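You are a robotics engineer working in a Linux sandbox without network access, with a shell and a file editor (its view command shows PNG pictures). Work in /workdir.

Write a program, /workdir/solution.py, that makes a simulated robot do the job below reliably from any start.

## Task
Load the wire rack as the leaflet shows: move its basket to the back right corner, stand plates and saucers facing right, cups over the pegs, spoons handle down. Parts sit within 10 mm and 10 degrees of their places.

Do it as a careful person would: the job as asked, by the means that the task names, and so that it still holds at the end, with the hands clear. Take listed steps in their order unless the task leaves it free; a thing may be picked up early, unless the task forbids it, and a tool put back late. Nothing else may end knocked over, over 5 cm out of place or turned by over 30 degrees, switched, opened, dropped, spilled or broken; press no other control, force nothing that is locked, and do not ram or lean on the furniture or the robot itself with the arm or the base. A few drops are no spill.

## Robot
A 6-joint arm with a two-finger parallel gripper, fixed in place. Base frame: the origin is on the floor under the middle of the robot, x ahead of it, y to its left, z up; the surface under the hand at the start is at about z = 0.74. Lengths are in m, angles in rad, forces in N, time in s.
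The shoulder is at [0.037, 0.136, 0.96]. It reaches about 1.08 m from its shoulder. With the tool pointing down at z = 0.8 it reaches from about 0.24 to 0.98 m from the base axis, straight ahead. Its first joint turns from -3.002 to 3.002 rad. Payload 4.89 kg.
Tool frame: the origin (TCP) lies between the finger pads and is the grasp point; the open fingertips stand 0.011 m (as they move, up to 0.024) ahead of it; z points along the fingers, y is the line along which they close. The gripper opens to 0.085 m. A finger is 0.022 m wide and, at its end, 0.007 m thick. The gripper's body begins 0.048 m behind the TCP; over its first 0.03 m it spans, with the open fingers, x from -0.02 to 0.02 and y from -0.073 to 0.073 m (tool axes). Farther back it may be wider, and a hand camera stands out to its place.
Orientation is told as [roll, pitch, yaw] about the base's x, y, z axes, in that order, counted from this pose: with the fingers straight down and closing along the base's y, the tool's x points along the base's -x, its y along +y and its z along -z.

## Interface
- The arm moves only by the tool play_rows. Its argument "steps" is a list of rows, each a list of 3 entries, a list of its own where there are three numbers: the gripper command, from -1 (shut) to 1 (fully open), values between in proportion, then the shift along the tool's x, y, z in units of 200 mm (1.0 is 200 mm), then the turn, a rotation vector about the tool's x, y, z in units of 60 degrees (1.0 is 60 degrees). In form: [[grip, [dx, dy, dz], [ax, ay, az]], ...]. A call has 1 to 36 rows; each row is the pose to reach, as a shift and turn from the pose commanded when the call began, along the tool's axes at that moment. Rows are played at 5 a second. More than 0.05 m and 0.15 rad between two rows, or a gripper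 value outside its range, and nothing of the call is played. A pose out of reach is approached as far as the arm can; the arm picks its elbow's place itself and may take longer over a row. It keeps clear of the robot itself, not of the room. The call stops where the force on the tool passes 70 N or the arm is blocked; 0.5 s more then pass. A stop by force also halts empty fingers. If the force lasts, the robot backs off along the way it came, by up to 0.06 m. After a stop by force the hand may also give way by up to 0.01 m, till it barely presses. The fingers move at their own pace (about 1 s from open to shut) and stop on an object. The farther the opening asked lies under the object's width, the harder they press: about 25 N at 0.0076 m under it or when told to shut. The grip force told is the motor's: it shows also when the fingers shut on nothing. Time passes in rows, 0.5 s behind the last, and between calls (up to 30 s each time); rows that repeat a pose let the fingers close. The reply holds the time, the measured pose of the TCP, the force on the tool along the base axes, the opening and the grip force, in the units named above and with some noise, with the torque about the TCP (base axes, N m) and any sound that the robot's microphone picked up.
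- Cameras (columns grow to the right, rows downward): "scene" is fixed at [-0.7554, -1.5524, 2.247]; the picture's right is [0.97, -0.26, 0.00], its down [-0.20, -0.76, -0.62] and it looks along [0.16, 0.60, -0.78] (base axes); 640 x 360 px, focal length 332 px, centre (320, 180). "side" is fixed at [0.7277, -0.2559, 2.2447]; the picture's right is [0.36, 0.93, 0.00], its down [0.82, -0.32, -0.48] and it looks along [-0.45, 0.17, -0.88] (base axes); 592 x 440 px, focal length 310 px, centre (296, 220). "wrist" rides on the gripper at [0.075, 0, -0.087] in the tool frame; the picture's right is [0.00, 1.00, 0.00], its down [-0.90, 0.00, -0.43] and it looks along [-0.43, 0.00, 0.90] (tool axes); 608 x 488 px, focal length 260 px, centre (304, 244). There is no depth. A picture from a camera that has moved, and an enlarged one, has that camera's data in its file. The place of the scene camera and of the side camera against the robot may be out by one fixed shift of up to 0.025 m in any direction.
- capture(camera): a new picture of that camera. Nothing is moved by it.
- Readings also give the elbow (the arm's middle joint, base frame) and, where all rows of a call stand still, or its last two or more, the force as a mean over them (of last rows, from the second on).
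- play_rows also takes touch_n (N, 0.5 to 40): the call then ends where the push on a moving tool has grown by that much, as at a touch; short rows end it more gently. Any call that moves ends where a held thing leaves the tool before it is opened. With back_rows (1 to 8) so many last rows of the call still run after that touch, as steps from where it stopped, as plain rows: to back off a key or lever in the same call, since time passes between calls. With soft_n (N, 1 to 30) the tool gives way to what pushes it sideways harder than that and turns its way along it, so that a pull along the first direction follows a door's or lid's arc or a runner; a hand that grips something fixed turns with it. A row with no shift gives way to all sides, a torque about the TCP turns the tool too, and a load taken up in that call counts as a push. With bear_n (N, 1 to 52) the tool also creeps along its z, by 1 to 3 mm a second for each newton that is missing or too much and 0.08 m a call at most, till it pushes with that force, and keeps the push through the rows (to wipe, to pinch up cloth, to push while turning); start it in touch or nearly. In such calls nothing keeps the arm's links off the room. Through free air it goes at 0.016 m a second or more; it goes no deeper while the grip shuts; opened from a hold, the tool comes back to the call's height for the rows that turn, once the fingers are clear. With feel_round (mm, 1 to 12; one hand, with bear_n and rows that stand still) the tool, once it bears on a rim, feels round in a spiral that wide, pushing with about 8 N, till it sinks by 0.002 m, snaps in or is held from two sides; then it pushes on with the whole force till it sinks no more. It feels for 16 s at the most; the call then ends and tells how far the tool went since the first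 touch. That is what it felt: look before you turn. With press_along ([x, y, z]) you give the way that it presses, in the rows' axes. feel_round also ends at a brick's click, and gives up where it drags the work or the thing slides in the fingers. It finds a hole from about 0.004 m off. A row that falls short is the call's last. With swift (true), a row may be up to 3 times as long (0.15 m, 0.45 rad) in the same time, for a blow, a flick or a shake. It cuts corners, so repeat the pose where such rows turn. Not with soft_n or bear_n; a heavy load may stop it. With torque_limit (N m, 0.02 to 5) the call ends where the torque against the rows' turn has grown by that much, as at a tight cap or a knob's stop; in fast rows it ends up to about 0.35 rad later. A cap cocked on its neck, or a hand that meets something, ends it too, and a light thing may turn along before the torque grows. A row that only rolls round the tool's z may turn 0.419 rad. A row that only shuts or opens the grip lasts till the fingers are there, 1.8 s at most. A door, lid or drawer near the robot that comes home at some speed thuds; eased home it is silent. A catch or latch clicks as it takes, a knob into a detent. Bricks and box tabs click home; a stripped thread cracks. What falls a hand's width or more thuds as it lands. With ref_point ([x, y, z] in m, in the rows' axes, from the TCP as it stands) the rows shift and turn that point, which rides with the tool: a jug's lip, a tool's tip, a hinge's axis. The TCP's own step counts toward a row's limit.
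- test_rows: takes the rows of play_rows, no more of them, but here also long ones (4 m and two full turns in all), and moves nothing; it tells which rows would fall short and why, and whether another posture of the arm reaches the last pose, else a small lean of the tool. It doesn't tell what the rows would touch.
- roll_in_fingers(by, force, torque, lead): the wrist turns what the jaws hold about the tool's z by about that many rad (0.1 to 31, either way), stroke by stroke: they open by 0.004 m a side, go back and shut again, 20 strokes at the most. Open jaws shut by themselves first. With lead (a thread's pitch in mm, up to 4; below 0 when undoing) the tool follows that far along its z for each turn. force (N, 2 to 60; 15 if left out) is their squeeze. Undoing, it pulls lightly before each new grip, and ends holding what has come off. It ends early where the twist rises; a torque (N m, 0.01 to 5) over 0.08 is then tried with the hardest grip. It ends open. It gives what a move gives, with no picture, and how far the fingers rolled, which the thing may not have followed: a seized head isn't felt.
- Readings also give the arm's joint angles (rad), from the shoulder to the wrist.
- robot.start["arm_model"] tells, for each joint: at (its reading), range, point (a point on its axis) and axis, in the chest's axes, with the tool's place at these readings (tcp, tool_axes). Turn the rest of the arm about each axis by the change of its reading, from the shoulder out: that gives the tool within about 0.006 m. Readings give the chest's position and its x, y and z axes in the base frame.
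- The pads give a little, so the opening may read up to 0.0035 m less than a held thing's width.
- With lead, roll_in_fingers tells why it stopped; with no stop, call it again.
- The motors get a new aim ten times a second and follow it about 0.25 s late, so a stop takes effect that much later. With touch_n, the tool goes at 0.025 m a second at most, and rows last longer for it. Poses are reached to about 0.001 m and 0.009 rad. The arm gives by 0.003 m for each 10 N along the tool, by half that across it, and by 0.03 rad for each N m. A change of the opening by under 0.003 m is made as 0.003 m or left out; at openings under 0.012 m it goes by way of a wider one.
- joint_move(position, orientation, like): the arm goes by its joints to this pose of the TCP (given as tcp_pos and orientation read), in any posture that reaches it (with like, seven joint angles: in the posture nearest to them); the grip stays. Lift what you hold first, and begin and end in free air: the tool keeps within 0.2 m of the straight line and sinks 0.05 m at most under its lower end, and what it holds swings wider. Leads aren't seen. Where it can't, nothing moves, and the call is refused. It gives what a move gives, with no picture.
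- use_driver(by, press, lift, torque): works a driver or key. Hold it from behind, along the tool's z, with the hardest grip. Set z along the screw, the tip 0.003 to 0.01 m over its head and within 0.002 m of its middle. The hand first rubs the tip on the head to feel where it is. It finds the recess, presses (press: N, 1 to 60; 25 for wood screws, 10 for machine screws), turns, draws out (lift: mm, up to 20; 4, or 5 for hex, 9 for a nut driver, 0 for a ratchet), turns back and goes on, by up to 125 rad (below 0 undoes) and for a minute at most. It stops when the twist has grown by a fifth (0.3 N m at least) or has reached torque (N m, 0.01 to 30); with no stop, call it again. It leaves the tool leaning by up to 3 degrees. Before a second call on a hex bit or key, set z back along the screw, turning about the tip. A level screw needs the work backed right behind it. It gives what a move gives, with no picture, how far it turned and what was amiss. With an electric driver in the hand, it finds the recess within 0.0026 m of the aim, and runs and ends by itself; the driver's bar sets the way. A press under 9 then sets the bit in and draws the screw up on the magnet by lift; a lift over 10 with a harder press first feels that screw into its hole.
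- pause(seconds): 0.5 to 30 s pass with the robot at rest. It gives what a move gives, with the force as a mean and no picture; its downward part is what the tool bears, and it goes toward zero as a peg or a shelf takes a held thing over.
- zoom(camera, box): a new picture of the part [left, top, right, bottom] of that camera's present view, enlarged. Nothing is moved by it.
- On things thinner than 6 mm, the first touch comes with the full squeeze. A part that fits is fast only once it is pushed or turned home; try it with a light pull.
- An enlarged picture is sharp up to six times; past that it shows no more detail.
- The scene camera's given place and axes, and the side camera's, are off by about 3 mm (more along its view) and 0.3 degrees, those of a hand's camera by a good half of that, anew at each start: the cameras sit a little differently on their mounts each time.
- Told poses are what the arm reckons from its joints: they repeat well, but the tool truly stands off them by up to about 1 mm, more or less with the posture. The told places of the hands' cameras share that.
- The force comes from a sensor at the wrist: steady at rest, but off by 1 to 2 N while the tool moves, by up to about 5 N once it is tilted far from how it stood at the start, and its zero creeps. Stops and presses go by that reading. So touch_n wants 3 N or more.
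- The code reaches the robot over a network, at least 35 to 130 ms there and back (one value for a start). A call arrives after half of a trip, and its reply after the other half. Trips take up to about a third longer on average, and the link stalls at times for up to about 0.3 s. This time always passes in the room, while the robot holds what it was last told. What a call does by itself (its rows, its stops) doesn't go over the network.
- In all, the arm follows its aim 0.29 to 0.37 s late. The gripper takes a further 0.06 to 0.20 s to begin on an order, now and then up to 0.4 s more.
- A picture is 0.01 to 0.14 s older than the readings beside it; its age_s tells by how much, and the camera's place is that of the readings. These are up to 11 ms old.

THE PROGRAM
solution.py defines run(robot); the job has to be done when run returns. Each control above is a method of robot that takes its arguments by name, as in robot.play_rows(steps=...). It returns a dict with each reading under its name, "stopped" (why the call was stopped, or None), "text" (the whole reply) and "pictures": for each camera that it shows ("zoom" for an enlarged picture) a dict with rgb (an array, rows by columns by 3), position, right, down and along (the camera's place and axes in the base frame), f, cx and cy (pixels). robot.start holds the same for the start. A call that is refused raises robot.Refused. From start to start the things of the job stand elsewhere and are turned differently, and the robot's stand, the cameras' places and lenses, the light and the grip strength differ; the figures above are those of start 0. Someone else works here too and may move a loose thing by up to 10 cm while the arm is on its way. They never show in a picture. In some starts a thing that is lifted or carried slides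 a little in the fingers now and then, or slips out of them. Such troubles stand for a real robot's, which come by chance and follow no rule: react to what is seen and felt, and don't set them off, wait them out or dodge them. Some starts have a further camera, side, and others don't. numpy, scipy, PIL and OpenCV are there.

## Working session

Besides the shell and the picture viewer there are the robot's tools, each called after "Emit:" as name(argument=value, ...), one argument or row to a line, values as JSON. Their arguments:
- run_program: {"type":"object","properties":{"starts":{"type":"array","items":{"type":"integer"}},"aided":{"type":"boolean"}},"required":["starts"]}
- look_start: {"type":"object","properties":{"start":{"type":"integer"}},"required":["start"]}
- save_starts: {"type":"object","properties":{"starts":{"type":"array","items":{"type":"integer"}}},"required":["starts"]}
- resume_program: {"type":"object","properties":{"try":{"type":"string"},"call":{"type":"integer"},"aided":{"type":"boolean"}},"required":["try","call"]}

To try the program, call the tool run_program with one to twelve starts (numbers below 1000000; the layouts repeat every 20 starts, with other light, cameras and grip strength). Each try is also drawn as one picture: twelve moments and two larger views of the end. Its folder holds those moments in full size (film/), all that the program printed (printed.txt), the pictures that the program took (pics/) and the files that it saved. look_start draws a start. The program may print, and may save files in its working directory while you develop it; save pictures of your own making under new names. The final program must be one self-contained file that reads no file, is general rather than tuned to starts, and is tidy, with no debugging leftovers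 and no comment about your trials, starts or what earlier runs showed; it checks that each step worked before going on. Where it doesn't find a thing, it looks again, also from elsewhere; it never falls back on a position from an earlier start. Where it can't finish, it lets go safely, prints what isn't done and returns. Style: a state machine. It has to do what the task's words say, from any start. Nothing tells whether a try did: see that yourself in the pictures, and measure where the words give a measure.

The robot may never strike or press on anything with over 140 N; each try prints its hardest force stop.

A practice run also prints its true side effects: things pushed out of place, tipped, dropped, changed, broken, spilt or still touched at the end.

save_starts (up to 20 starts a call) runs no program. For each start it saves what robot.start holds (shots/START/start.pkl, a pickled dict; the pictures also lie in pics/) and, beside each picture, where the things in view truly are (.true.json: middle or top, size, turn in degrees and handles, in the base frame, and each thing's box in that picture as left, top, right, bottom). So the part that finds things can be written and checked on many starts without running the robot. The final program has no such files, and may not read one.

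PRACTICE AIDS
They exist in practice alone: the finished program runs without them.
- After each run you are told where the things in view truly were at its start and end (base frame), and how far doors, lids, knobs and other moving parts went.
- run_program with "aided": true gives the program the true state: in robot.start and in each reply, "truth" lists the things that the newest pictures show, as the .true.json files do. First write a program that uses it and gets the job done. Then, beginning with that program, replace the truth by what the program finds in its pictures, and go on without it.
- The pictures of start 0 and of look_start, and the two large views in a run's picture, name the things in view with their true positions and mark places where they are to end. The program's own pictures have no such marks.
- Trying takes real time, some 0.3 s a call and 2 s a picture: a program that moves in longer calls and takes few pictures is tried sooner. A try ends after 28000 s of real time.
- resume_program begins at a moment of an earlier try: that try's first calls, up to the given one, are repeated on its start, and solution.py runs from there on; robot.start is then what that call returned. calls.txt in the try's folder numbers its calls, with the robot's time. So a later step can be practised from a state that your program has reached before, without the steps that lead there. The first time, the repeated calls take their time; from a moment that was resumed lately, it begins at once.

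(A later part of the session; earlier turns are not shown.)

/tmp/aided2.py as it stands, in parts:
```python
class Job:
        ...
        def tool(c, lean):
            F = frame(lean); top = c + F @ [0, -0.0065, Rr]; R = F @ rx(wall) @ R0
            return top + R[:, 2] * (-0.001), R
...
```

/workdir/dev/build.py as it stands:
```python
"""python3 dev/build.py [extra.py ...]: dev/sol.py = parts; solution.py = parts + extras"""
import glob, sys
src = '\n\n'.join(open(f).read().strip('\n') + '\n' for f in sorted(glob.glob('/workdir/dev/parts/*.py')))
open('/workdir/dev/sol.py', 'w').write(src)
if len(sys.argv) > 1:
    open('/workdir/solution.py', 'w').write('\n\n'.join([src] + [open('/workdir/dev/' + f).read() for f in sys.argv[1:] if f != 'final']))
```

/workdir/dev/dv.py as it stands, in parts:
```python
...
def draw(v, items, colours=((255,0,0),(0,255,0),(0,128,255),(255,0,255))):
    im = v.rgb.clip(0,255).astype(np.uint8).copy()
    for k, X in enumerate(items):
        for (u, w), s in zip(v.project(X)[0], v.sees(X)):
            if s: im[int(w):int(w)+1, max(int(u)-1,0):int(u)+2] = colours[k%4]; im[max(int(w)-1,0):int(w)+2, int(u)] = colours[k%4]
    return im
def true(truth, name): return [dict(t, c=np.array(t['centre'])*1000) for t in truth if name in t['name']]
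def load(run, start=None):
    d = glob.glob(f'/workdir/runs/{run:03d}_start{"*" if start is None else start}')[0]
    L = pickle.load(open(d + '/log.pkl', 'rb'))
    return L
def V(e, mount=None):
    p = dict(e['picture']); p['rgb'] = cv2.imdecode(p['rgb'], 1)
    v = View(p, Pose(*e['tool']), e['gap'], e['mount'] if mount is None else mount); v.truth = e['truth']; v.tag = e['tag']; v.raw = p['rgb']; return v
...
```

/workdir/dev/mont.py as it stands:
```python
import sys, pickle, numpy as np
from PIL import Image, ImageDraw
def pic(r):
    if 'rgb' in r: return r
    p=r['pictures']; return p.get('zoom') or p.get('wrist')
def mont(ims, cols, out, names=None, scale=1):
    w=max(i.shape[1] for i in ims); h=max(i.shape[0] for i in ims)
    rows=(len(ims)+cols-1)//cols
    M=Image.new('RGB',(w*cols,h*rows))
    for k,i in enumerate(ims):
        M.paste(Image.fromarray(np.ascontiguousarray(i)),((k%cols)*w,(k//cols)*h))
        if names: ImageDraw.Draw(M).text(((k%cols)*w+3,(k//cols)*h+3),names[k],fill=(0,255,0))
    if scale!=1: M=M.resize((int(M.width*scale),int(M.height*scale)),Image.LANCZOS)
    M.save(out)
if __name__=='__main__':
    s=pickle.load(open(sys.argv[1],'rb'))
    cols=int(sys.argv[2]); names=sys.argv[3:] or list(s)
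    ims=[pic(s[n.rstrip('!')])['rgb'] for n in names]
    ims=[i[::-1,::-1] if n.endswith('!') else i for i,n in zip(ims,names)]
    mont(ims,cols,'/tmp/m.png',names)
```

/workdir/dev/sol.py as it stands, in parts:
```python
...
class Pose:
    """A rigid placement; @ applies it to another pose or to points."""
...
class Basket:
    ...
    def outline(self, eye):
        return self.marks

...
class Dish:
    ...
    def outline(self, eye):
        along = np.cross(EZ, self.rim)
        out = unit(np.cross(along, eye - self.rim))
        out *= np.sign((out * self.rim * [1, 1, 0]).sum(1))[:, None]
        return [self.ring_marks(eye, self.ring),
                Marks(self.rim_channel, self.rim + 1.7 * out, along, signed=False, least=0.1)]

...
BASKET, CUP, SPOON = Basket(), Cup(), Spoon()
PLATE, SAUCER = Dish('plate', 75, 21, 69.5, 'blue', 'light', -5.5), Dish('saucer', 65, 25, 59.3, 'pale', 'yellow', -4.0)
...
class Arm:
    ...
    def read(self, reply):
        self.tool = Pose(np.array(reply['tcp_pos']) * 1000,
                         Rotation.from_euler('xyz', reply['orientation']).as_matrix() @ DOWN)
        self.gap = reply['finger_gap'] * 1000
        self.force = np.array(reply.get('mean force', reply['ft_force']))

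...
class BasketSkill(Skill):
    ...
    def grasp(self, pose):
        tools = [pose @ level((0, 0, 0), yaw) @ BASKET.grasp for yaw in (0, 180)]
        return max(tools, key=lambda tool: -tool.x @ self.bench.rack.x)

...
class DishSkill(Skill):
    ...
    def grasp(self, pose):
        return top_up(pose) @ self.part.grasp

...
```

```bash
cd /workdir; wc -l dev/sol.py; cut -c1-150 runs/015_start0/log.txt | tr -s ' ' | head -135
```

```text
1228 dev/sol.py
survey [587.7 184.5 761.3] -0.06 [ 2.6 0.1 0.2 -0.1 -0.1 0.3] [0.6, 0.51, 0.36]
[27] TROUBLE g none is to be seen [ 12.9 -199.8 332.9] 85.1 [0.3, 0.29, 0.33]
[34] basket exam bad NONE T[-58 57 83] y-90 t0 []
[37] basket find 1 [-57.7 57.7 82. ] y0.0 t0.0 | T[-58 57 83] y-90 t0 [0.68, 0.29]
 took 11.5 yaw0 [-58.2 57.4 82.1] y-0.0 t0.0 | T[-58 57 83] y-90 t0 [0.91]
 hand [104.2 -85.4 248.6] y-0.3 t0.7 | T[104 -85 249] y-90 t0 [0.8]
 rack [587.7 184.4 761.3] -0.04 [0.76]
 touch [-0.1 0.6 -7.9] [-0.1 0.6 2. ]
 touch [-0.3 -0.1 -8.1] [-0.8 0.1 2. ]
 felt [-0.7 -0.4 0.9]
[61] basket exam GOOD [105. -85.4 82.1] y-0.0 t0.0 | T[105 -85 83] y-90 t0 [0.95]
[67] plate 1 find 3 [-30. 260.9 83. ] l15.3 y-90 | T[-30 262 84] y-90 t74 [0.51, 0.65, 0.56]
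 took 4.0 yaw0 [-30.1 261.1 82.8] l15.7 y-90 | T[-30 262 84] y-90 t74 [0.87]
 hand [-57.1 154.8 259.9] l6.8 y-90 | T[-57 155 265] y-93 t84 [0.91]
 rack [587.3 184.5 761.3] -0.02 [0.58]
 touch [-0.1 -0.3 -4.2] [0.5 1.5 0.3]
 touch [-0.3 -0.5 -4.1] [0. 1.3 1.2]
 felt [0.3 1.4 1.5]
[97] plate 1 exam GOOD [-58.1 142.3 97.6] l15.5 y-89 | T[-57 146 99] y-93 t78 [0.61, 0.95]
[103] plate 2 find 2 [-29.6 295.4 82.5] l15.5 y-90 | T[-29 296 84] y-90 t74 [0.83, 0.52]
 took 4.0 yaw-0 [-29.7 295.6 82.4] l15.8 y-90 | T[-29 295 84] y-90 t75 [0.86]
 hand [-58.5 123.8 262.9] l7.6 y-91 | T[-57 123 266] y-94 t84 [0.88]
 rack [587.5 184.1 761.3] -0.06 [0.53]
 touch [-0.1 -1.4 -6.5] [-0.8 -0.3 -0.1]
 touch [ 0.2 -0.8 -6.5] [-1.3 0.4 1.4]
 felt [-0.9 0.1 1.6]
[133] plate 2 exam GOOD [-57.7 115.5 97.6] l11.2 y-90 | T[-58 116 99] y-88 t79 [0.98, 0.43]
[139] plate 3 find 1 [-29.9 398.3 82.6] l16.1 y-90 | T[-30 400 84] y-90 t74 [0.54]
 took 4.0 yaw0 [-30.1 399.6 82.5] l15.8 y-90 | T[-30 400 84] y-90 t74 [0.81]
 hand [-58.7 93.4 260.2] l7.1 y-90 | T[-58 93 263] y-92 t84 [0.86]
 rack [587.3 184.4 761.3] 0.0 [0.52]
 touch [-0. -0.5 -7.1] [-0.4 0.3 -0.2]
 touch [ 0.2 -0.6 -6.8] [-0.8 0.5 2. ]
 felt [-0.2 -0.2 2.9]
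[169] plate 3 exam GOOD [-57.3 83.2 96.5] l14.9 y-90 | T[-57 84 98] y-88 t75 [0.96, 0.96]
[175] saucer 1 find 3 [-29.4 223.3 72.5] l15.3 y-90 | T[-29 225 74] y-90 t74 [0.83, 0.45, 0.56]
 took 4.3 yaw-0 [-29.6 223.6 71.1] l15.7 y-90 | T[-29 225 74] y-90 t76 [0.8]
 hand [-56.6 62.2 241.7] l6.6 y-90 | T[-58 61 256] y-93 t85 [0.98]
 rack [587.4 184.4 761.3] -0.07 [0.47]
[192] TROUBLE put nothing took the thing up where it should rest [-58.6 44. 157.1] 4.3 []
[200] saucer 1 exam GOOD [-57.6 50.5 85.8] l13.2 y-90 | T[-57 51 88] y-98 t77 [0.89, 0.59]
[206] saucer 2 find 2 [-30.2 326.6 72.7] l15.6 y-90 | T[-30 328 74] y-90 t74 [0.83, 0.46]
 took 4.3 yaw0 [-30.5 326.9 71.7] l15.9 y-90 | T[-30 328 74] y-90 t75 [0.8]
 hand [-58.6 32.4 244. ] l7.1 y-91 | T[-58 31 254] y-94 t85 [0.81]
 rack [587.5 184.2 761.3] -0.05 [0.45]
[223] TROUBLE put nothing took the thing up where it should rest [-58.9 11.2 155.5] 4.3 []
[231] saucer 2 exam GOOD [-57.9 19.7 86.4] l12.7 y-90 | T[-58 20 88] y-95 t78 [0.93, 0.61]
[237] saucer 3 find 1 [-29.8 361.4 71.8] l15.4 y-90 | T[-30 363 74] y-90 t74 [0.82]
 took 4.3 yaw0 [-30.8 361.7 71. ] l15.7 y-90 | T[-30 363 74] y-90 t75 [0.82]
 hand [-58.5 1.1 242.5] l6.8 y-91 | T[-59 0 253] y-93 t85 [0.81]
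 rack [587.6 184.4 761.3] -0.07 [0.45]
[254] TROUBLE put nothing took the thing up where it should rest [-58.8 -18.8 154.2] 4.3 []
[262] saucer 3 exam GOOD [-57.4 -11.6 86.5] l12.2 y-90 | T[-58 -10 88] y-89 t78 [0.93, 0.55]
[265] cup 1 find 4 [ 30.8 -264.2 30. ] t0.0 | T[ 31 -264 31] y-90 t0 [0.87, 0.56, 0.79, 0.6]
 took 53.3 yaw-0 [ 31.9 -264.8 30. ] t0.0 | T[ 31 -265 31] y-90 t0 [0.5]
 hand [ 84.2 125.3 157.3] t2.1 | T[ 83 125 162] y-45 t0 [0.89]
 rack [587.6 184.5 761.3] 0.02 [0.35]
 touch [-0.5 0.4 -4. ] [-0.5 0.3 0.9]
 touch [ 0.2 0.3 -3.9] [-0.8 1.1 1.1]
 felt [-1. 1. 1.2]
[293] cup 1 exam GOOD [ 84.3 124.9 49.6] t0.9 | T[ 83 124 51] y-45 t0 [0.73]
[296] cup 2 find 3 [ 118.4 -264.4 30. ] t0.0 | T[ 118 -265 31] y-90 t0 [0.56, 0.71, 0.62]
 took 53.3 yaw-0 [ 118.9 -265. 30. ] t0.0 | T[ 118 -265 31] y-90 t0 [0.5]
 hand [ 88.4 32.2 155.1] t1.9 | T[ 84 36 161] y-135 t0 [0.79]
 rack [587.4 184.3 761.3] 0.05 [0.42]
 touch [-0. -0.6 -2.7] [-0.6 0.3 1.6]
 touch [-0. -0.6 -2.6] [-1. 0. 1.4]
 felt [-0.4 -0.3 1.7]
[324] cup 2 exam bad [81.2 40.8 50.5] t0.9 | T[81 41 51] y-134 t0 [0.73]
 took 51.1 yaw150 [80. 41.3 50.5] t0.9 | T[81 41 51] y-134 t0 [0.62]
 hand [ 85.1 36.5 158.8] t1.9 | T[ 85 37 160] y30 t1 [0.85]
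 rack [587.4 184.4 761.3] 0.02 [0.43]
 touch [-0.5 -0.2 -7.8] [-0.7 0.8 1.7]
 touch [-0.5 0. -7.7] [-1.2 0.7 1.2]
 felt [-0.1 -0.1 0.8]
[353] cup 2 exam GOOD [85.8 36.4 50.2] t0.9 | T[86 37 51] y30 t0 [0.67]
[356] cup 3 find 2 [ 30.2 -364.5 30. ] t0.0 | T[ 31 -364 31] y-90 t0 [0.58, 0.65]
 took 53.3 yaw0 [ 31.3 -364.6 30. ] t0.0 | T[ 31 -365 31] y-90 t0 [0.56]
 hand [ 7.9 -130.2 154.5] t2.3 | T[ 5 -124 161] y-150 t1 [0.86]
 rack [587.5 184.4 761.3] -0.06 [0.49]
 touch [ 0.5 -0.4 -2.3] [-0.9 0.9 1.4]
 touch [-0.6 -0.1 -1.9] [-0.2 0.9 1. ]
 touch [-0.4 -0.2 -1.8] [-1. 1.1 1.9]
 felt [-0.6 0.6 0.9]
[386] cup 3 exam bad [ 3.5 -120.1 47.1] t0.3 | T[ 3 -120 51] y-150 t0 [0.62]
 took 53.6 yaw-90 [ 2.6 -122.2 47.1] t0.3 | T[ 3 -120 51] y-150 t0 [0.92]
 hand [ 5.3 -125. 160.3] t1.1 | T[ 5 -123 163] y-120 t1 [0.85]
 rack [587.6 184.3 761.3] -0.07 [0.5]
 touch [ 0.2 0.3 -5.6] [-0.8 0.3 1.8]
 touch [ 0.2 0.3 -5.6] [-0.8 0.4 1.4]
 felt [ 0.1 -0.3 1.2]
[414] cup 3 exam GOOD [ 4.4 -124.4 47.3] t0.9 | T[ 5 -125 51] y-120 t0 [0.57]
[417] cup 4 find 1 [ 118.7 -364. 30. ] t0.0 | T[ 119 -364 31] y-90 t0 [0.58]
 took 53.3 yaw-0 [ 119.4 -364.4 30. ] t0.0 | T[ 119 -365 31] y-90 t0 [0.56]
 hand [ -81.4 -122.7 152.8] t1.4 | T[ -85 -127 159] y-45 t0 [0.74]
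 rack [588. 184.2 761.3] -0.15 [0.4]
 touch [ 0.1 0.2 -2.4] [-0.7 0.2 -0.4]
 touch [-0. 0.2 -2.3] [-0.6 -0.1 1. ]
 felt [ 0.5 -0.2 0.8]
[445] cup 4 exam bad [ -88.9 -130.1 47.1] t0.6 | T[ -89 -130 51] y-45 t0 [0.6]
[445] TROUBLE pick there is no room for the hand [ -60. -115.4 216.9] 62.5 []
[452] cup 4 exam bad [ -88.9 -130. 47.1] t0.6 | T[ -89 -130 51] y-45 t0 [0.62]
[452] TROUBLE pick there is no room for the hand [ -59.7 -115.4 217.8] 62.5 []
[459] cup 4 exam bad [ -89. -129.9 47.2] t0.8 | T[ -89 -130 51] y-45 t0 [0.62]
[462] spoon 1 find 4 [ -86.3 -395.5 11. ] y0 | T[ -85 -395 12] y0 t0 [1.0, 0.99, 0.93, 1.0, 0.3, 0.29]
 took 6.8 yaw-1 [ -86.7 -395.7 11. ] y-0 | T[ -85 -396 12] y0 t0 [1.0]
[487] spoon 1 exam bad [111.7 -16.3 86.6] lean[10. 14.] f-180 | T[112 -16 88] y52 t79 [0.85, 0.57, 0.56]
 took 7.2 yaw-90 [106.7 -16.5 86.4] lean[ 0. 14.] f180 | T[106 -16 90] y91 t90 []
[509] spoon 1 exam bad [ 95. -17.5 89. ] lean[-4. -1.] f-1 | T[ 97 -18 91] y180 t84 [0.8, 0.58, 0.68]
 took 7.2 yaw90 [103.7 -17.5 89.1] lean[-0. -1.] f-0 | T[103 -18 91] y-178 t90 []
[531] spoon 1 exam bad [108.1 -20.5 89.7] lean[6. 1.] f-0 | T[110 -20 91] y0 t94 [0.85, 0.85, 0.82]
 took 7.2 yaw90 [103.7 -20.5 89.2] lean[0. 1.] f-0 | T[105 -20 91] y180 t90 []
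[553] spoon 1 exam bad [ 95.3 -17.7 89.1] lean[-4. -0.] f-0 | T[ 97 -18 91] y180 t85 [0.82, 0.7, 0.67]
 took 6.8 yaw90 [103.7 -17.7 89.2] lean[-0. -0.] f-0 | T[104 -18 91] y0 t90 []
[575] spoon 1 exam bad [ 95.7 -20.3 89.1] lean[-4. 0.] f0 | T[ 97 -20 91] y180 t86 [0.85, 0.62, 0.56]
[578] spoon 2 find 3 [ -86.3 -342.5 11. ] y0 | T[ -85 -342 12] y0 t0 [1.0, 1.0, 0.94, 0.29, 0.33, 0.29]
 took 6.8 yaw0 [ -86.5 -342.6 11. ] y0 | T[ -86 -343 12] y1 t0 [1.0]
[587] TROUBLE put there is no room for the hand [ -67.1 -342.9 69.5] 6.8 []
[598] spoon 2 exam bad [ 98.8 -53.9 88.1] lean[ 2. -12.] f29 | T[ 97 -20 91] y180 t86 [0.42, 0.46, 0.48]
[604] TROUBLE pick the fingers do not hold it as they should [103.1 -65.8 148.9] 0.0 []
[615] spoon 2 exam bad [102. -56.3 89.1] lean[ -1. -13.] f31 | T[ 97 -20 91] y180 t86 [0.48, 0.45, 0.48]
 touch [ -0.4 3.8 -17.4] [-1.3 0.6 2.2]
 touch [ -0.4 4. -17.4] [-0.9 0.1 1.9]
 felt [ 0. -0.1 0.9]
[623] TROUBLE pick the fingers met something on their way down [104.2 -73.2 167.8] 40.0 []
[633] spoon 2 exam bad [104.8 -54. 87.7] lean[-13. -12.] f26 | T[ 97 -20 91] y180 t86 [0.48, 0.45, 0.51]
[636] spoon 3 find 3 [ -92.5 -346.1 11. ] y1 | T[ -92 -346 12] y1 t0 [0.99, 0.94, 1.0, 0.26, 0.28, 0.26]
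 took 6.8 yaw1 [ -92.9 -346.1 11. ] y1 | T[ -92 -346 12] y1 t1 [1.0]
[661] spoon 3 exam bad [ 110.7 -108.9 88.7] lean[9. 0.] f-137 | T[ 111 -109 91] y-1 t84 [0.82, 0.54, 0.55]
 took 7.2 yaw-90 [ 106.9 -110.9 88.5] lean[0. 0.] f180 | T[ 107 -106 91] y95 t90 []
[683] spoon 3 exam GOOD [ 101.3 -116.7 89.5] lean[ 0. -4.] f-2 | T[ 102 -117 91] y-97 t90 [0.9, 0.91, 0.66]
[686] spoon 4 find 2 [ -86.4 -289.3 11. ] y0 | T[ -85 -289 12] y0 t0 [0.93, 0.99, 0.32, 0.33]
 took 6.8 yaw-0 [ -86.9 -289.3 11. ] y0 | T[ -85 -289 12] y0 t0 [1.0]
[711] spoon 4 exam bad [ 112.9 -146.1 87.5] lean[11. 8.] f-179 | T[ 113 -146 89] y38 t79 [0.83, 0.56, 0.54]
 took 8.8 yaw-90 [ 106.9 -146.2 87.3] lean[0. 8.] f180 | T[ 105 -147 91] y73 t88 []
```

```bash
cd /workdir && cat >> dev/dv.py <<'E'
def tpose(e, name, near):
    c = true(e['truth'], name); return min(c, key=lambda t: np.linalg.norm(t['c'] - near)) if c else None
def overlay(v, outline, pose): return draw(v, [pose @ m.points for m in outline(pose.inv @ v.camera.p)])
E
cat > /tmp/a.py <<'E'
exec(open('/workdir/dev/dv.py').read())
L=load(15,0)
import collections; print(collections.Counter(e['tag'] for e in L).most_common(12))
H=[e for e in L if 'in_hand' in e['tag']]
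ims=[]
for e,part in ((H[1],PLATE),(H[4],SAUCER),(H[7],CUP)):
    v=V(e); pose=v.tool@part.grasp.inv; ims.append(overlay(v,part.outline,pose))
P=[e for e in L if e['tag'].startswith('sight') and 'in_hand' not in e['tag'] and e['place']=='cup 1'][0]
v=V(P); t=tpose(P,'cup',v.tool.p); ims.append(overlay(v,CUP.outline,Pose(t['c']-[0,0,30.7])))
E=[e for e in L if 'examine' in e['tag'] and e['place']=='spoon 1']
ims+= [V(E[0]).raw,V(E[5]).raw]
mont(ims,3,'/tmp/m.png')
E
python3 /tmp/a.py
```

```text
[('_vo2/examine/examine', 121), ('_vo2/find/find', 24), ('_vo2/sight/pick/pick', 18), ('_vo2/sight/in_hand/g', 14), ('_vo2/put/put', 14), ('_vo2/survey/survey', 5), ('_vo2/__init__/__init__/__init__', 1), ('_vo2/survey/survey/g', 1)]Traceback (most recent call last):
  File "/tmp/a.py", line 8, in <module>
    P=[e for e in L if e['tag'].startswith('sight') and 'in_hand' not in e['tag'] and e['place']=='cup 1'][0]
      ~~~~~~~~~~~~~~~~~~~~~~~~~~~~~~~~~~~~~~~~~~~~~~~~~~~~~~~~~~~~~~~~~~~~~~~~~~~~~~~~~~~~~~~~~~~~~~~~~~~~^^^
IndexError: list index out of range
```

View /tmp/m.png

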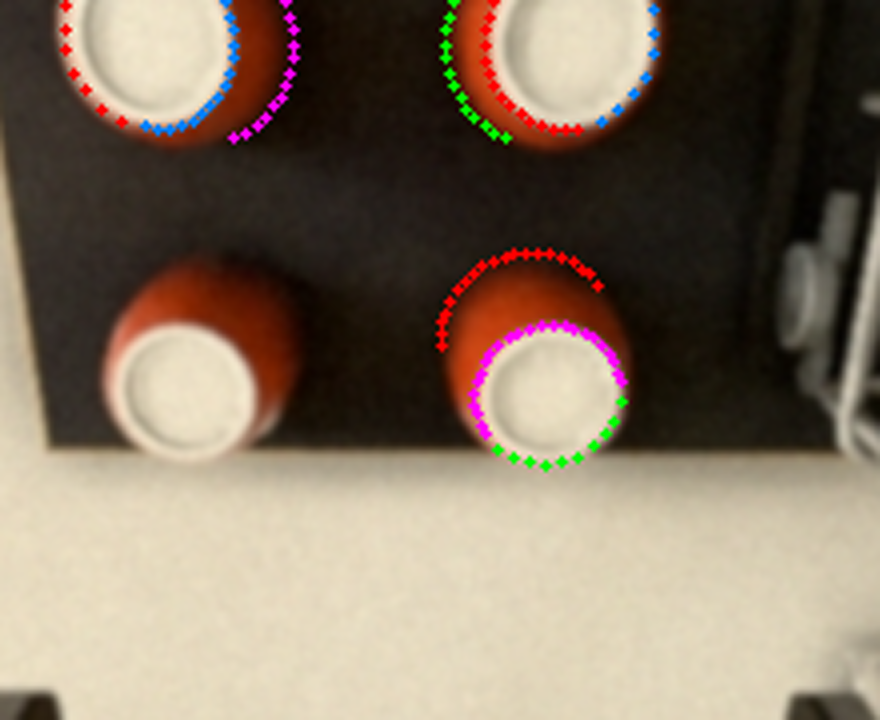

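```bash
cd /workdir; ls; ls dev dev/parts runs; wc -l dev/parts/*; cat dev/parts/00_head.py dev/parts/10_geometry.py dev/parts/15_hand.py dev/parts/20_vision.py
```

```text
dev
layouts.txt
pics
runs
shots
solution.py
start0
dev:
aided.py
build.py
collect1.py
dv.py
fitrack.py
lib0.py
lib1.py
logger.py
mont.py
parts
sol.py
tools.py
trace.py

dev/parts:
00_head.py
10_geometry.py
15_hand.py
20_vision.py
30_rack.py
40_parts.py
50_arm.py
60_skills.py
70_machine.py

runs:
002_start1
003_start0
004_start0
005_start0
006_start0
007_start0
008_start0
009_start0
010_start0
011_start1
011_start2
011_start3
011_start4
011_start5
011_start6
012_start0
013_start10
013_start11
013_start12
013_start13
013_start14
013_start7
013_start8
013_start9
014_start0
014_start10
014_start15
014_start2
014_start6
014_start8
015_start0
   11 dev/parts/00_head.py
   92 dev/parts/10_geometry.py
   35 dev/parts/15_hand.py
  190 dev/parts/20_vision.py
   76 dev/parts/30_rack.py
  154 dev/parts/40_parts.py
  135 dev/parts/50_arm.py
  404 dev/parts/60_skills.py
  116 dev/parts/70_machine.py
 1213 total
"""Load the wire rack as its leaflet shows: basket, plates and saucers, cups, spoons.

Lengths are in mm and angles in degrees. The rack's frame has x to the back, y to the left and
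z up from the board that it stands on. Every thing is found by fitting its outline to pictures
of the hand's camera: before it is gripped, in the hand, and after it is let go.
"""
import cv2
import numpy as np
from scipy.ndimage import map_coordinates
from scipy.spatial.transform import Rotation

# ---------------------------------------------------------------- geometry

EX, EY, EZ = np.eye(3)
DOWN = np.diag([-1.0, 1.0, -1.0])  # tool axes with the fingers straight down


def turn(vector):
    """Rotation matrix of a rotation vector in degrees."""
    return Rotation.from_rotvec(np.array(vector, float), degrees=True).as_matrix()


def turn_of(matrix):
    return Rotation.from_matrix(matrix).as_rotvec(degrees=True)


def unit(v):
    return v / np.maximum(np.linalg.norm(v, axis=-1, keepdims=True), 1e-9)


def angle_between(a, b):
    return np.degrees(np.arccos(np.clip(unit(a) @ unit(b), -1, 1)))


def swing(a, b):
    """The shortest rotation that takes direction a to direction b."""
    return turn(unit(np.cross(a, b)) * angle_between(a, b))


def wrap(angle, period=360):
    return (angle + period / 2) % period - period / 2


def heading(v):
    return np.degrees(np.arctan2(v[1], v[0]))


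def grid(*axes):
    return np.stack(np.meshgrid(*axes, indexing='ij'), -1).reshape(-1, len(axes)).astype(float)


def span(reach, step):
    return np.arange(-reach, reach + step / 2, step)


def stroke(a, b, spacing):
    """Evenly spread points between a and b, and the line's direction at each."""
    a, b = np.array(a, float), np.array(b, float)
    count = max(2, int(np.linalg.norm(b - a) / spacing))
    return a + (b - a) * (np.arange(count)[:, None] + 0.5) / count, np.tile(b - a, (count, 1))


def arc(radius, z=0.0, start=0, end=360, count=36):
    """Points of a circle round the z axis."""
    a = np.radians(start + (end - start) * (np.arange(count) + 0.5) / count)
    return np.column_stack([radius * np.cos(a), radius * np.sin(a), np.full(count, z)])


class Pose:
    """A rigid placement; @ applies it to another pose or to points."""

    def __init__(self, p=(0, 0, 0), R=np.eye(3)):
        self.p, self.R = np.array(p, float), R

    def __matmul__(self, other):
        if isinstance(other, Pose):
            return Pose(self @ other.p, self.R @ other.R)
        return np.asarray(other, float) @ self.R.T + self.p

    def __add__(self, shift):
        return Pose(self.p + shift, self.R)

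    def __sub__(self, shift):
        return Pose(self.p - shift, self.R)

    @property
    def inv(self):
        return Pose(-self.p @ self.R, self.R.T)

    x = property(lambda self: self.R[:, 0])
    y = property(lambda self: self.R[:, 1])
    z = property(lambda self: self.R[:, 2])

    def nudged(self, six):
        """Shifted along and turned about its own axes."""
        return self @ Pose(six[:3], turn(six[3:]))

    def turned_about(self, point, R):
        return Pose(point + R @ (self.p - point), R @ self.R)


def level(p, yaw=0.0):
    return Pose(p, turn(EZ * yaw))
# ---------------------------------------------------------------- the hand's shape

def finger_reach(gap):
    """How far the fingertips stand ahead of the TCP at this opening."""
    return 24.3 - 13.3 * (gap / 85) ** 2.3


def hand_boxes(gap):
    """Lowest and highest corners of boxes round the hand's half on the tool's +y side."""
    pad, tip = gap / 2, finger_reach(gap)
    return np.array([
        [(-11, pad, tip - 8), (11, pad + 7, tip)],
        [(-11, pad, tip - 38), (11, pad + 13.5, tip - 8)],
        [(-13, pad, tip - 46), (13, pad + 22, tip - 38)],
        [(-13, pad, tip - 62), (13, pad + 31, tip - 46)],
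        [(-20, 0, -56), (20, min(pad + 45, 73), tip - 62)],
        [(-20, 0, -100), (20, 66 + gap / 12, -56)],
        [(-38, 0, -220), (38, 38, -100)],
        [(-55, 0, -124), (-30, 17, -87)],
        [(38, 0, -130), (98, 15, -86)]])


def hand_corners(gap):
    corners = np.concatenate([grid(*box.T) for box in hand_boxes(gap)])
    return np.concatenate([corners, corners * [1, -1, 1]])


def clearance(tool, gap, points):
    """The least distance from the hand to the points."""
    local = tool.inv @ points
    local = local[np.linalg.norm(local, axis=1) < 250]
    local[:, 1] = abs(local[:, 1])
    boxes = hand_boxes(gap)
    outside = np.maximum(boxes[:, 0] - local[:, None], local[:, None] - boxes[:, 1])
    return np.linalg.norm(np.maximum(outside, 0), axis=-1).min(initial=100)
# ---------------------------------------------------------------- pictures and outline fitting

class View:
    """A picture of the hand's camera, with the camera's and the tool's pose."""

    def __init__(self, picture, tool, gap, mount):
        self.rgb = cv2.GaussianBlur(picture['rgb'].astype(np.float32), (0, 0), 0.7)
        axes = np.column_stack([picture['right'], picture['down'], picture['along']])
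        self.told = Pose(np.array(picture['position']) * 1000, Rotation.from_matrix(axes).as_matrix())
        self.camera = self.told.nudged(mount)
        self.f, self.centre = picture['f'], np.array([picture['cx'], picture['cy']])
        self.size = np.array(self.rgb.shape[1::-1])
        self.tool, self.gap, self.channels = tool, gap, {}

    def project(self, points):
        """Pixels of the points, and how many pixels a millimetre makes there."""
        local = (points - self.camera.p) @ self.camera.R
        scale = self.f / np.maximum(local[..., 2], 1.0)
        return self.centre + local[..., :2] * scale[..., None], scale

    def sees(self, points):
        """Whether the points are in the picture and not behind the fingers."""
        pixels = self.project(points)[0]
        seen = np.all((pixels > 3) & (pixels < self.size - 3), -1)
        eye = self.tool.inv @ self.camera.p
        ray = self.tool.inv @ points - eye
        for face in (12.0, -12.0):
            share = (face - eye[0]) / np.minimum(ray[..., 0], -1e-6)
            y = abs(eye[1] + share * ray[..., 1]) - self.gap / 2
            z = eye[2] + share * ray[..., 2] - finger_reach(self.gap)
            seen &= ~((share < 1) & (z < 2) & ((y > -2) | (z < -45)) & (y < 16 - 0.7 * z))
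        return seen

    def channel(self, name, blur=0):
        """A measure of brightness or colour for each pixel, free of exposure and colour cast."""
        if blur and (name, blur) not in self.channels:
            self.channels[name, blur] = cv2.GaussianBlur(self.channel(name), (0, 0), blur)
        if (name, blur) not in self.channels:
            few = self.rgb[::4, ::4].reshape(-1, 3)
            grey = few[few.min(1) > 0.6 * few.max(1)]
            grey = grey if len(grey) > 200 else few
            white = grey[grey[:, 1] >= np.percentile(grey[:, 1], 90)].mean(0)
            r, g, b = np.moveaxis(self.rgb / np.maximum(white, 20), -1, 0)
            self.channels[name, 0] = CHANNELS[name](r, g, b).astype(np.float32)
        return self.channels[name, blur]

    def sample(self, name, pixels, blur=0):
        return map_coordinates(self.channel(name, blur), np.moveaxis(pixels[..., ::-1] - 0.5, -1, 0),
                               order=1, mode='nearest')


CHANNELS = {
    'light': lambda r, g, b: np.log(np.minimum(np.minimum(r, g), b) + 0.15),
    'white': lambda r, g, b: np.clip(np.minimum(np.minimum(r, g), b) * 2.5, 0, 1),
    'red': lambda r, g, b: np.clip((r - 1.4 * g) / (r + g + 0.1) * 4, 0, 1),
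    'teal': lambda r, g, b: np.clip((np.minimum(g, b) - r) / (r + g + 0.1) * 6, 0, 1),
    'yellow': lambda r, g, b: np.clip((g - b) / (g + b + 0.1) * 2, 0, 1),
    'blue': lambda r, g, b: (b - r) / (b + r + 0.1) * 2 - 0.5 * np.log(r + 0.15),
    'pale': lambda r, g, b: (b - g) / (b + g + 0.1) * 2,
}


def mean_seen(values, seen):
    """Mean of the seen values along the last axis, drawn toward 0 where few are seen."""
    return (values * seen).sum(-1) / np.maximum(seen.sum(-1), seen.shape[-1] / 2)


class Patch:
    """Points on a thing at which a channel is high, or low if the weight is negative."""

    def __init__(self, channel, points, weight=1.0):
        self.channel, self.points, self.weight = channel, points, weight

    def score(self, view, pose, shifts, step):
        points = pose @ self.points + shifts[:, None]
        return self.weight * mean_seen(view.sample(self.channel, view.project(points)[0]), view.sees(points))


class Marks:
    """Samples along lines that show on a thing, in the thing's own frame.

    A line with a width is a stripe in which the channel is high. One without is an edge, with
    the channel high on the side that `across` points to, or on either side if not `signed`.
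    """

    def __init__(self, channel, points, along, across=None, width=0.0, signed=True, least=0.12):
        self.channel, self.points, self.along = channel, points, unit(along)
        self.across = np.cross(EZ, self.along) if across is None else unit(across)
        self.width, self.signed, self.least = width, signed, least

    @classmethod
    def straight(cls, channel, segments, spacing, **kind):
        points, along = zip(*(stroke(a, b, spacing) for a, b in segments))
        return cls(channel, np.concatenate(points), np.concatenate(along), **kind)

    def shown(self, view, pose, points):
        """The samples' pixels, their lines' normals in the picture and the scale there."""
        pixels, scale = view.project(points)
        normal = unit(view.project(points + self.along @ pose.R.T)[0] - pixels)[..., ::-1] * [1, -1]
        if self.signed and not self.width:
            side = view.project(points + self.across @ pose.R.T)[0] - pixels
            normal *= np.where((side * normal).sum(-1, keepdims=True) < 0, -1, 1)
        return pixels, normal, scale[..., None]

    def strength(self, view, pixels, normal, scale, blur=0):
        """How strongly the line shows at these pixels."""
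        def at(offset):
            return view.sample(self.channel, pixels + normal * offset, blur)

        reach = 1.5 + blur
        if not self.width:
            step = at(reach) - at(-reach)
            return step if self.signed else abs(step)
        inner = np.maximum(self.width / 2 * scale - 1.2 - blur, 0)
        rise, fall = at(-inner) - at(-inner - 2 * reach), at(inner) - at(inner + 2 * reach)
        return 0.75 * np.minimum(rise, fall) + 0.25 * np.maximum(rise, fall) * (rise * fall > 0)

    def score(self, view, pose, shifts, step):
        points = pose @ self.points + shifts[:, None]
        blur = round(min(step * view.project(pose.p + shifts.mean(0))[1] / 3, 5))
        strength = self.strength(view, *self.shown(view, pose, points), blur)
        return mean_seen(np.tanh(np.maximum(strength, 0) / (1.5 * self.least)), view.sees(points))

    def match(self, view, pose, reach):
        """The number of seen samples; those with a line near them; its pixel, normal and scale."""
        points, offsets = pose @ self.points, np.linspace(-reach, reach, 41)
        pixels, normal, scale = self.shown(view, pose, points)
        trials = pixels[:, None] + normal[:, None] * (offsets * scale)[..., None]
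        strength = self.strength(view, trials, normal[:, None], scale[:, None])
        middle = strength[:, 1:-1]
        peaks = middle * (middle >= strength[:, :-2]) * (middle >= strength[:, 2:]) * (middle > self.least)
        best = np.argmax(peaks * (1 - 0.5 * (offsets[1:-1] / reach) ** 2), 1) + 1
        seen = view.sees(points)
        found = seen & (peaks.max(1, initial=0) > 0)
        return seen.sum(), self.points[found], trials[found, best[found]], normal[found], scale[found, 0]


def misfit(view, pose, matches):
    """How far, in mm, matched samples lie from their lines in the picture."""
    _, points, target, normal, scale = matches
    return ((view.project(pose @ points)[0] - target) * normal).sum(1) / scale


def search(views, looks, poses, shifts, step, count=1, apart=20):
    """The best few of all shifts of all poses, as (score, pose), no two with shifts near each other.

    `looks(eye)` gives the thing's marks and patches as seen from a point in its frame.
    """
    scores = np.array([sum(item.score(view, pose, shifts, step) for view in views
                           for item in looks((pose + shifts.mean(0)).inv @ view.camera.p))
                       for pose in poses]) / len(views)
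    top, found = scores.max(0), []
    while len(found) < count and np.isfinite(top.max()):
        best = top.argmax()
        found.append((top[best], poses[scores[:, best].argmax()] + shifts[best]))
        top[np.linalg.norm(shifts - shifts[best], axis=1) < apart] = -np.inf
    return found


def solve(residuals, values, slack, outlier):
    """Least squares that discounts residuals beyond `outlier` and draws each value toward 0."""
    for _ in range(4):
        errors = residuals(values)
        slopes = np.column_stack([(residuals(values + step) - errors) / 0.01 for step in np.eye(len(values)) * 0.01])
        weighted = slopes.T / (1 + (errors / outlier) ** 2)
        values = values - np.linalg.solve(weighted @ slopes + np.diag(4 / slack ** 2),
                                          weighted @ errors + 4 * values / slack ** 2)
    return values


def fit(views, outline, pose, slack, reaches=(4, 2.5, 1.5)):
    """Fit a thing's pose to the views; return it with the share of its outline that agrees.

    `outline(eye)` gives the thing's marks as seen from a point in its frame; `slack` tells how
    freely it may shift along and turn about its axes.
    """
    def matches(now, reach):
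        return [(view, marks.match(view, now, reach))
                for view in views for marks in outline(now.inv @ view.camera.p)]

    def residuals(six):
        now = pose.nudged(six)
        return np.concatenate([misfit(view, now, m) for view, m in found])

    six = np.zeros(6)
    for reach in reaches:
        found = matches(pose.nudged(six), reach)
        six = solve(residuals, six, np.maximum(slack, 1e-3), reach / 4)
    found = matches(pose.nudged(six), 1.5)
    return pose.nudged(six), (abs(residuals(six)) < 0.8).sum() / max(sum(m[0] for _, m in found), 20)
```

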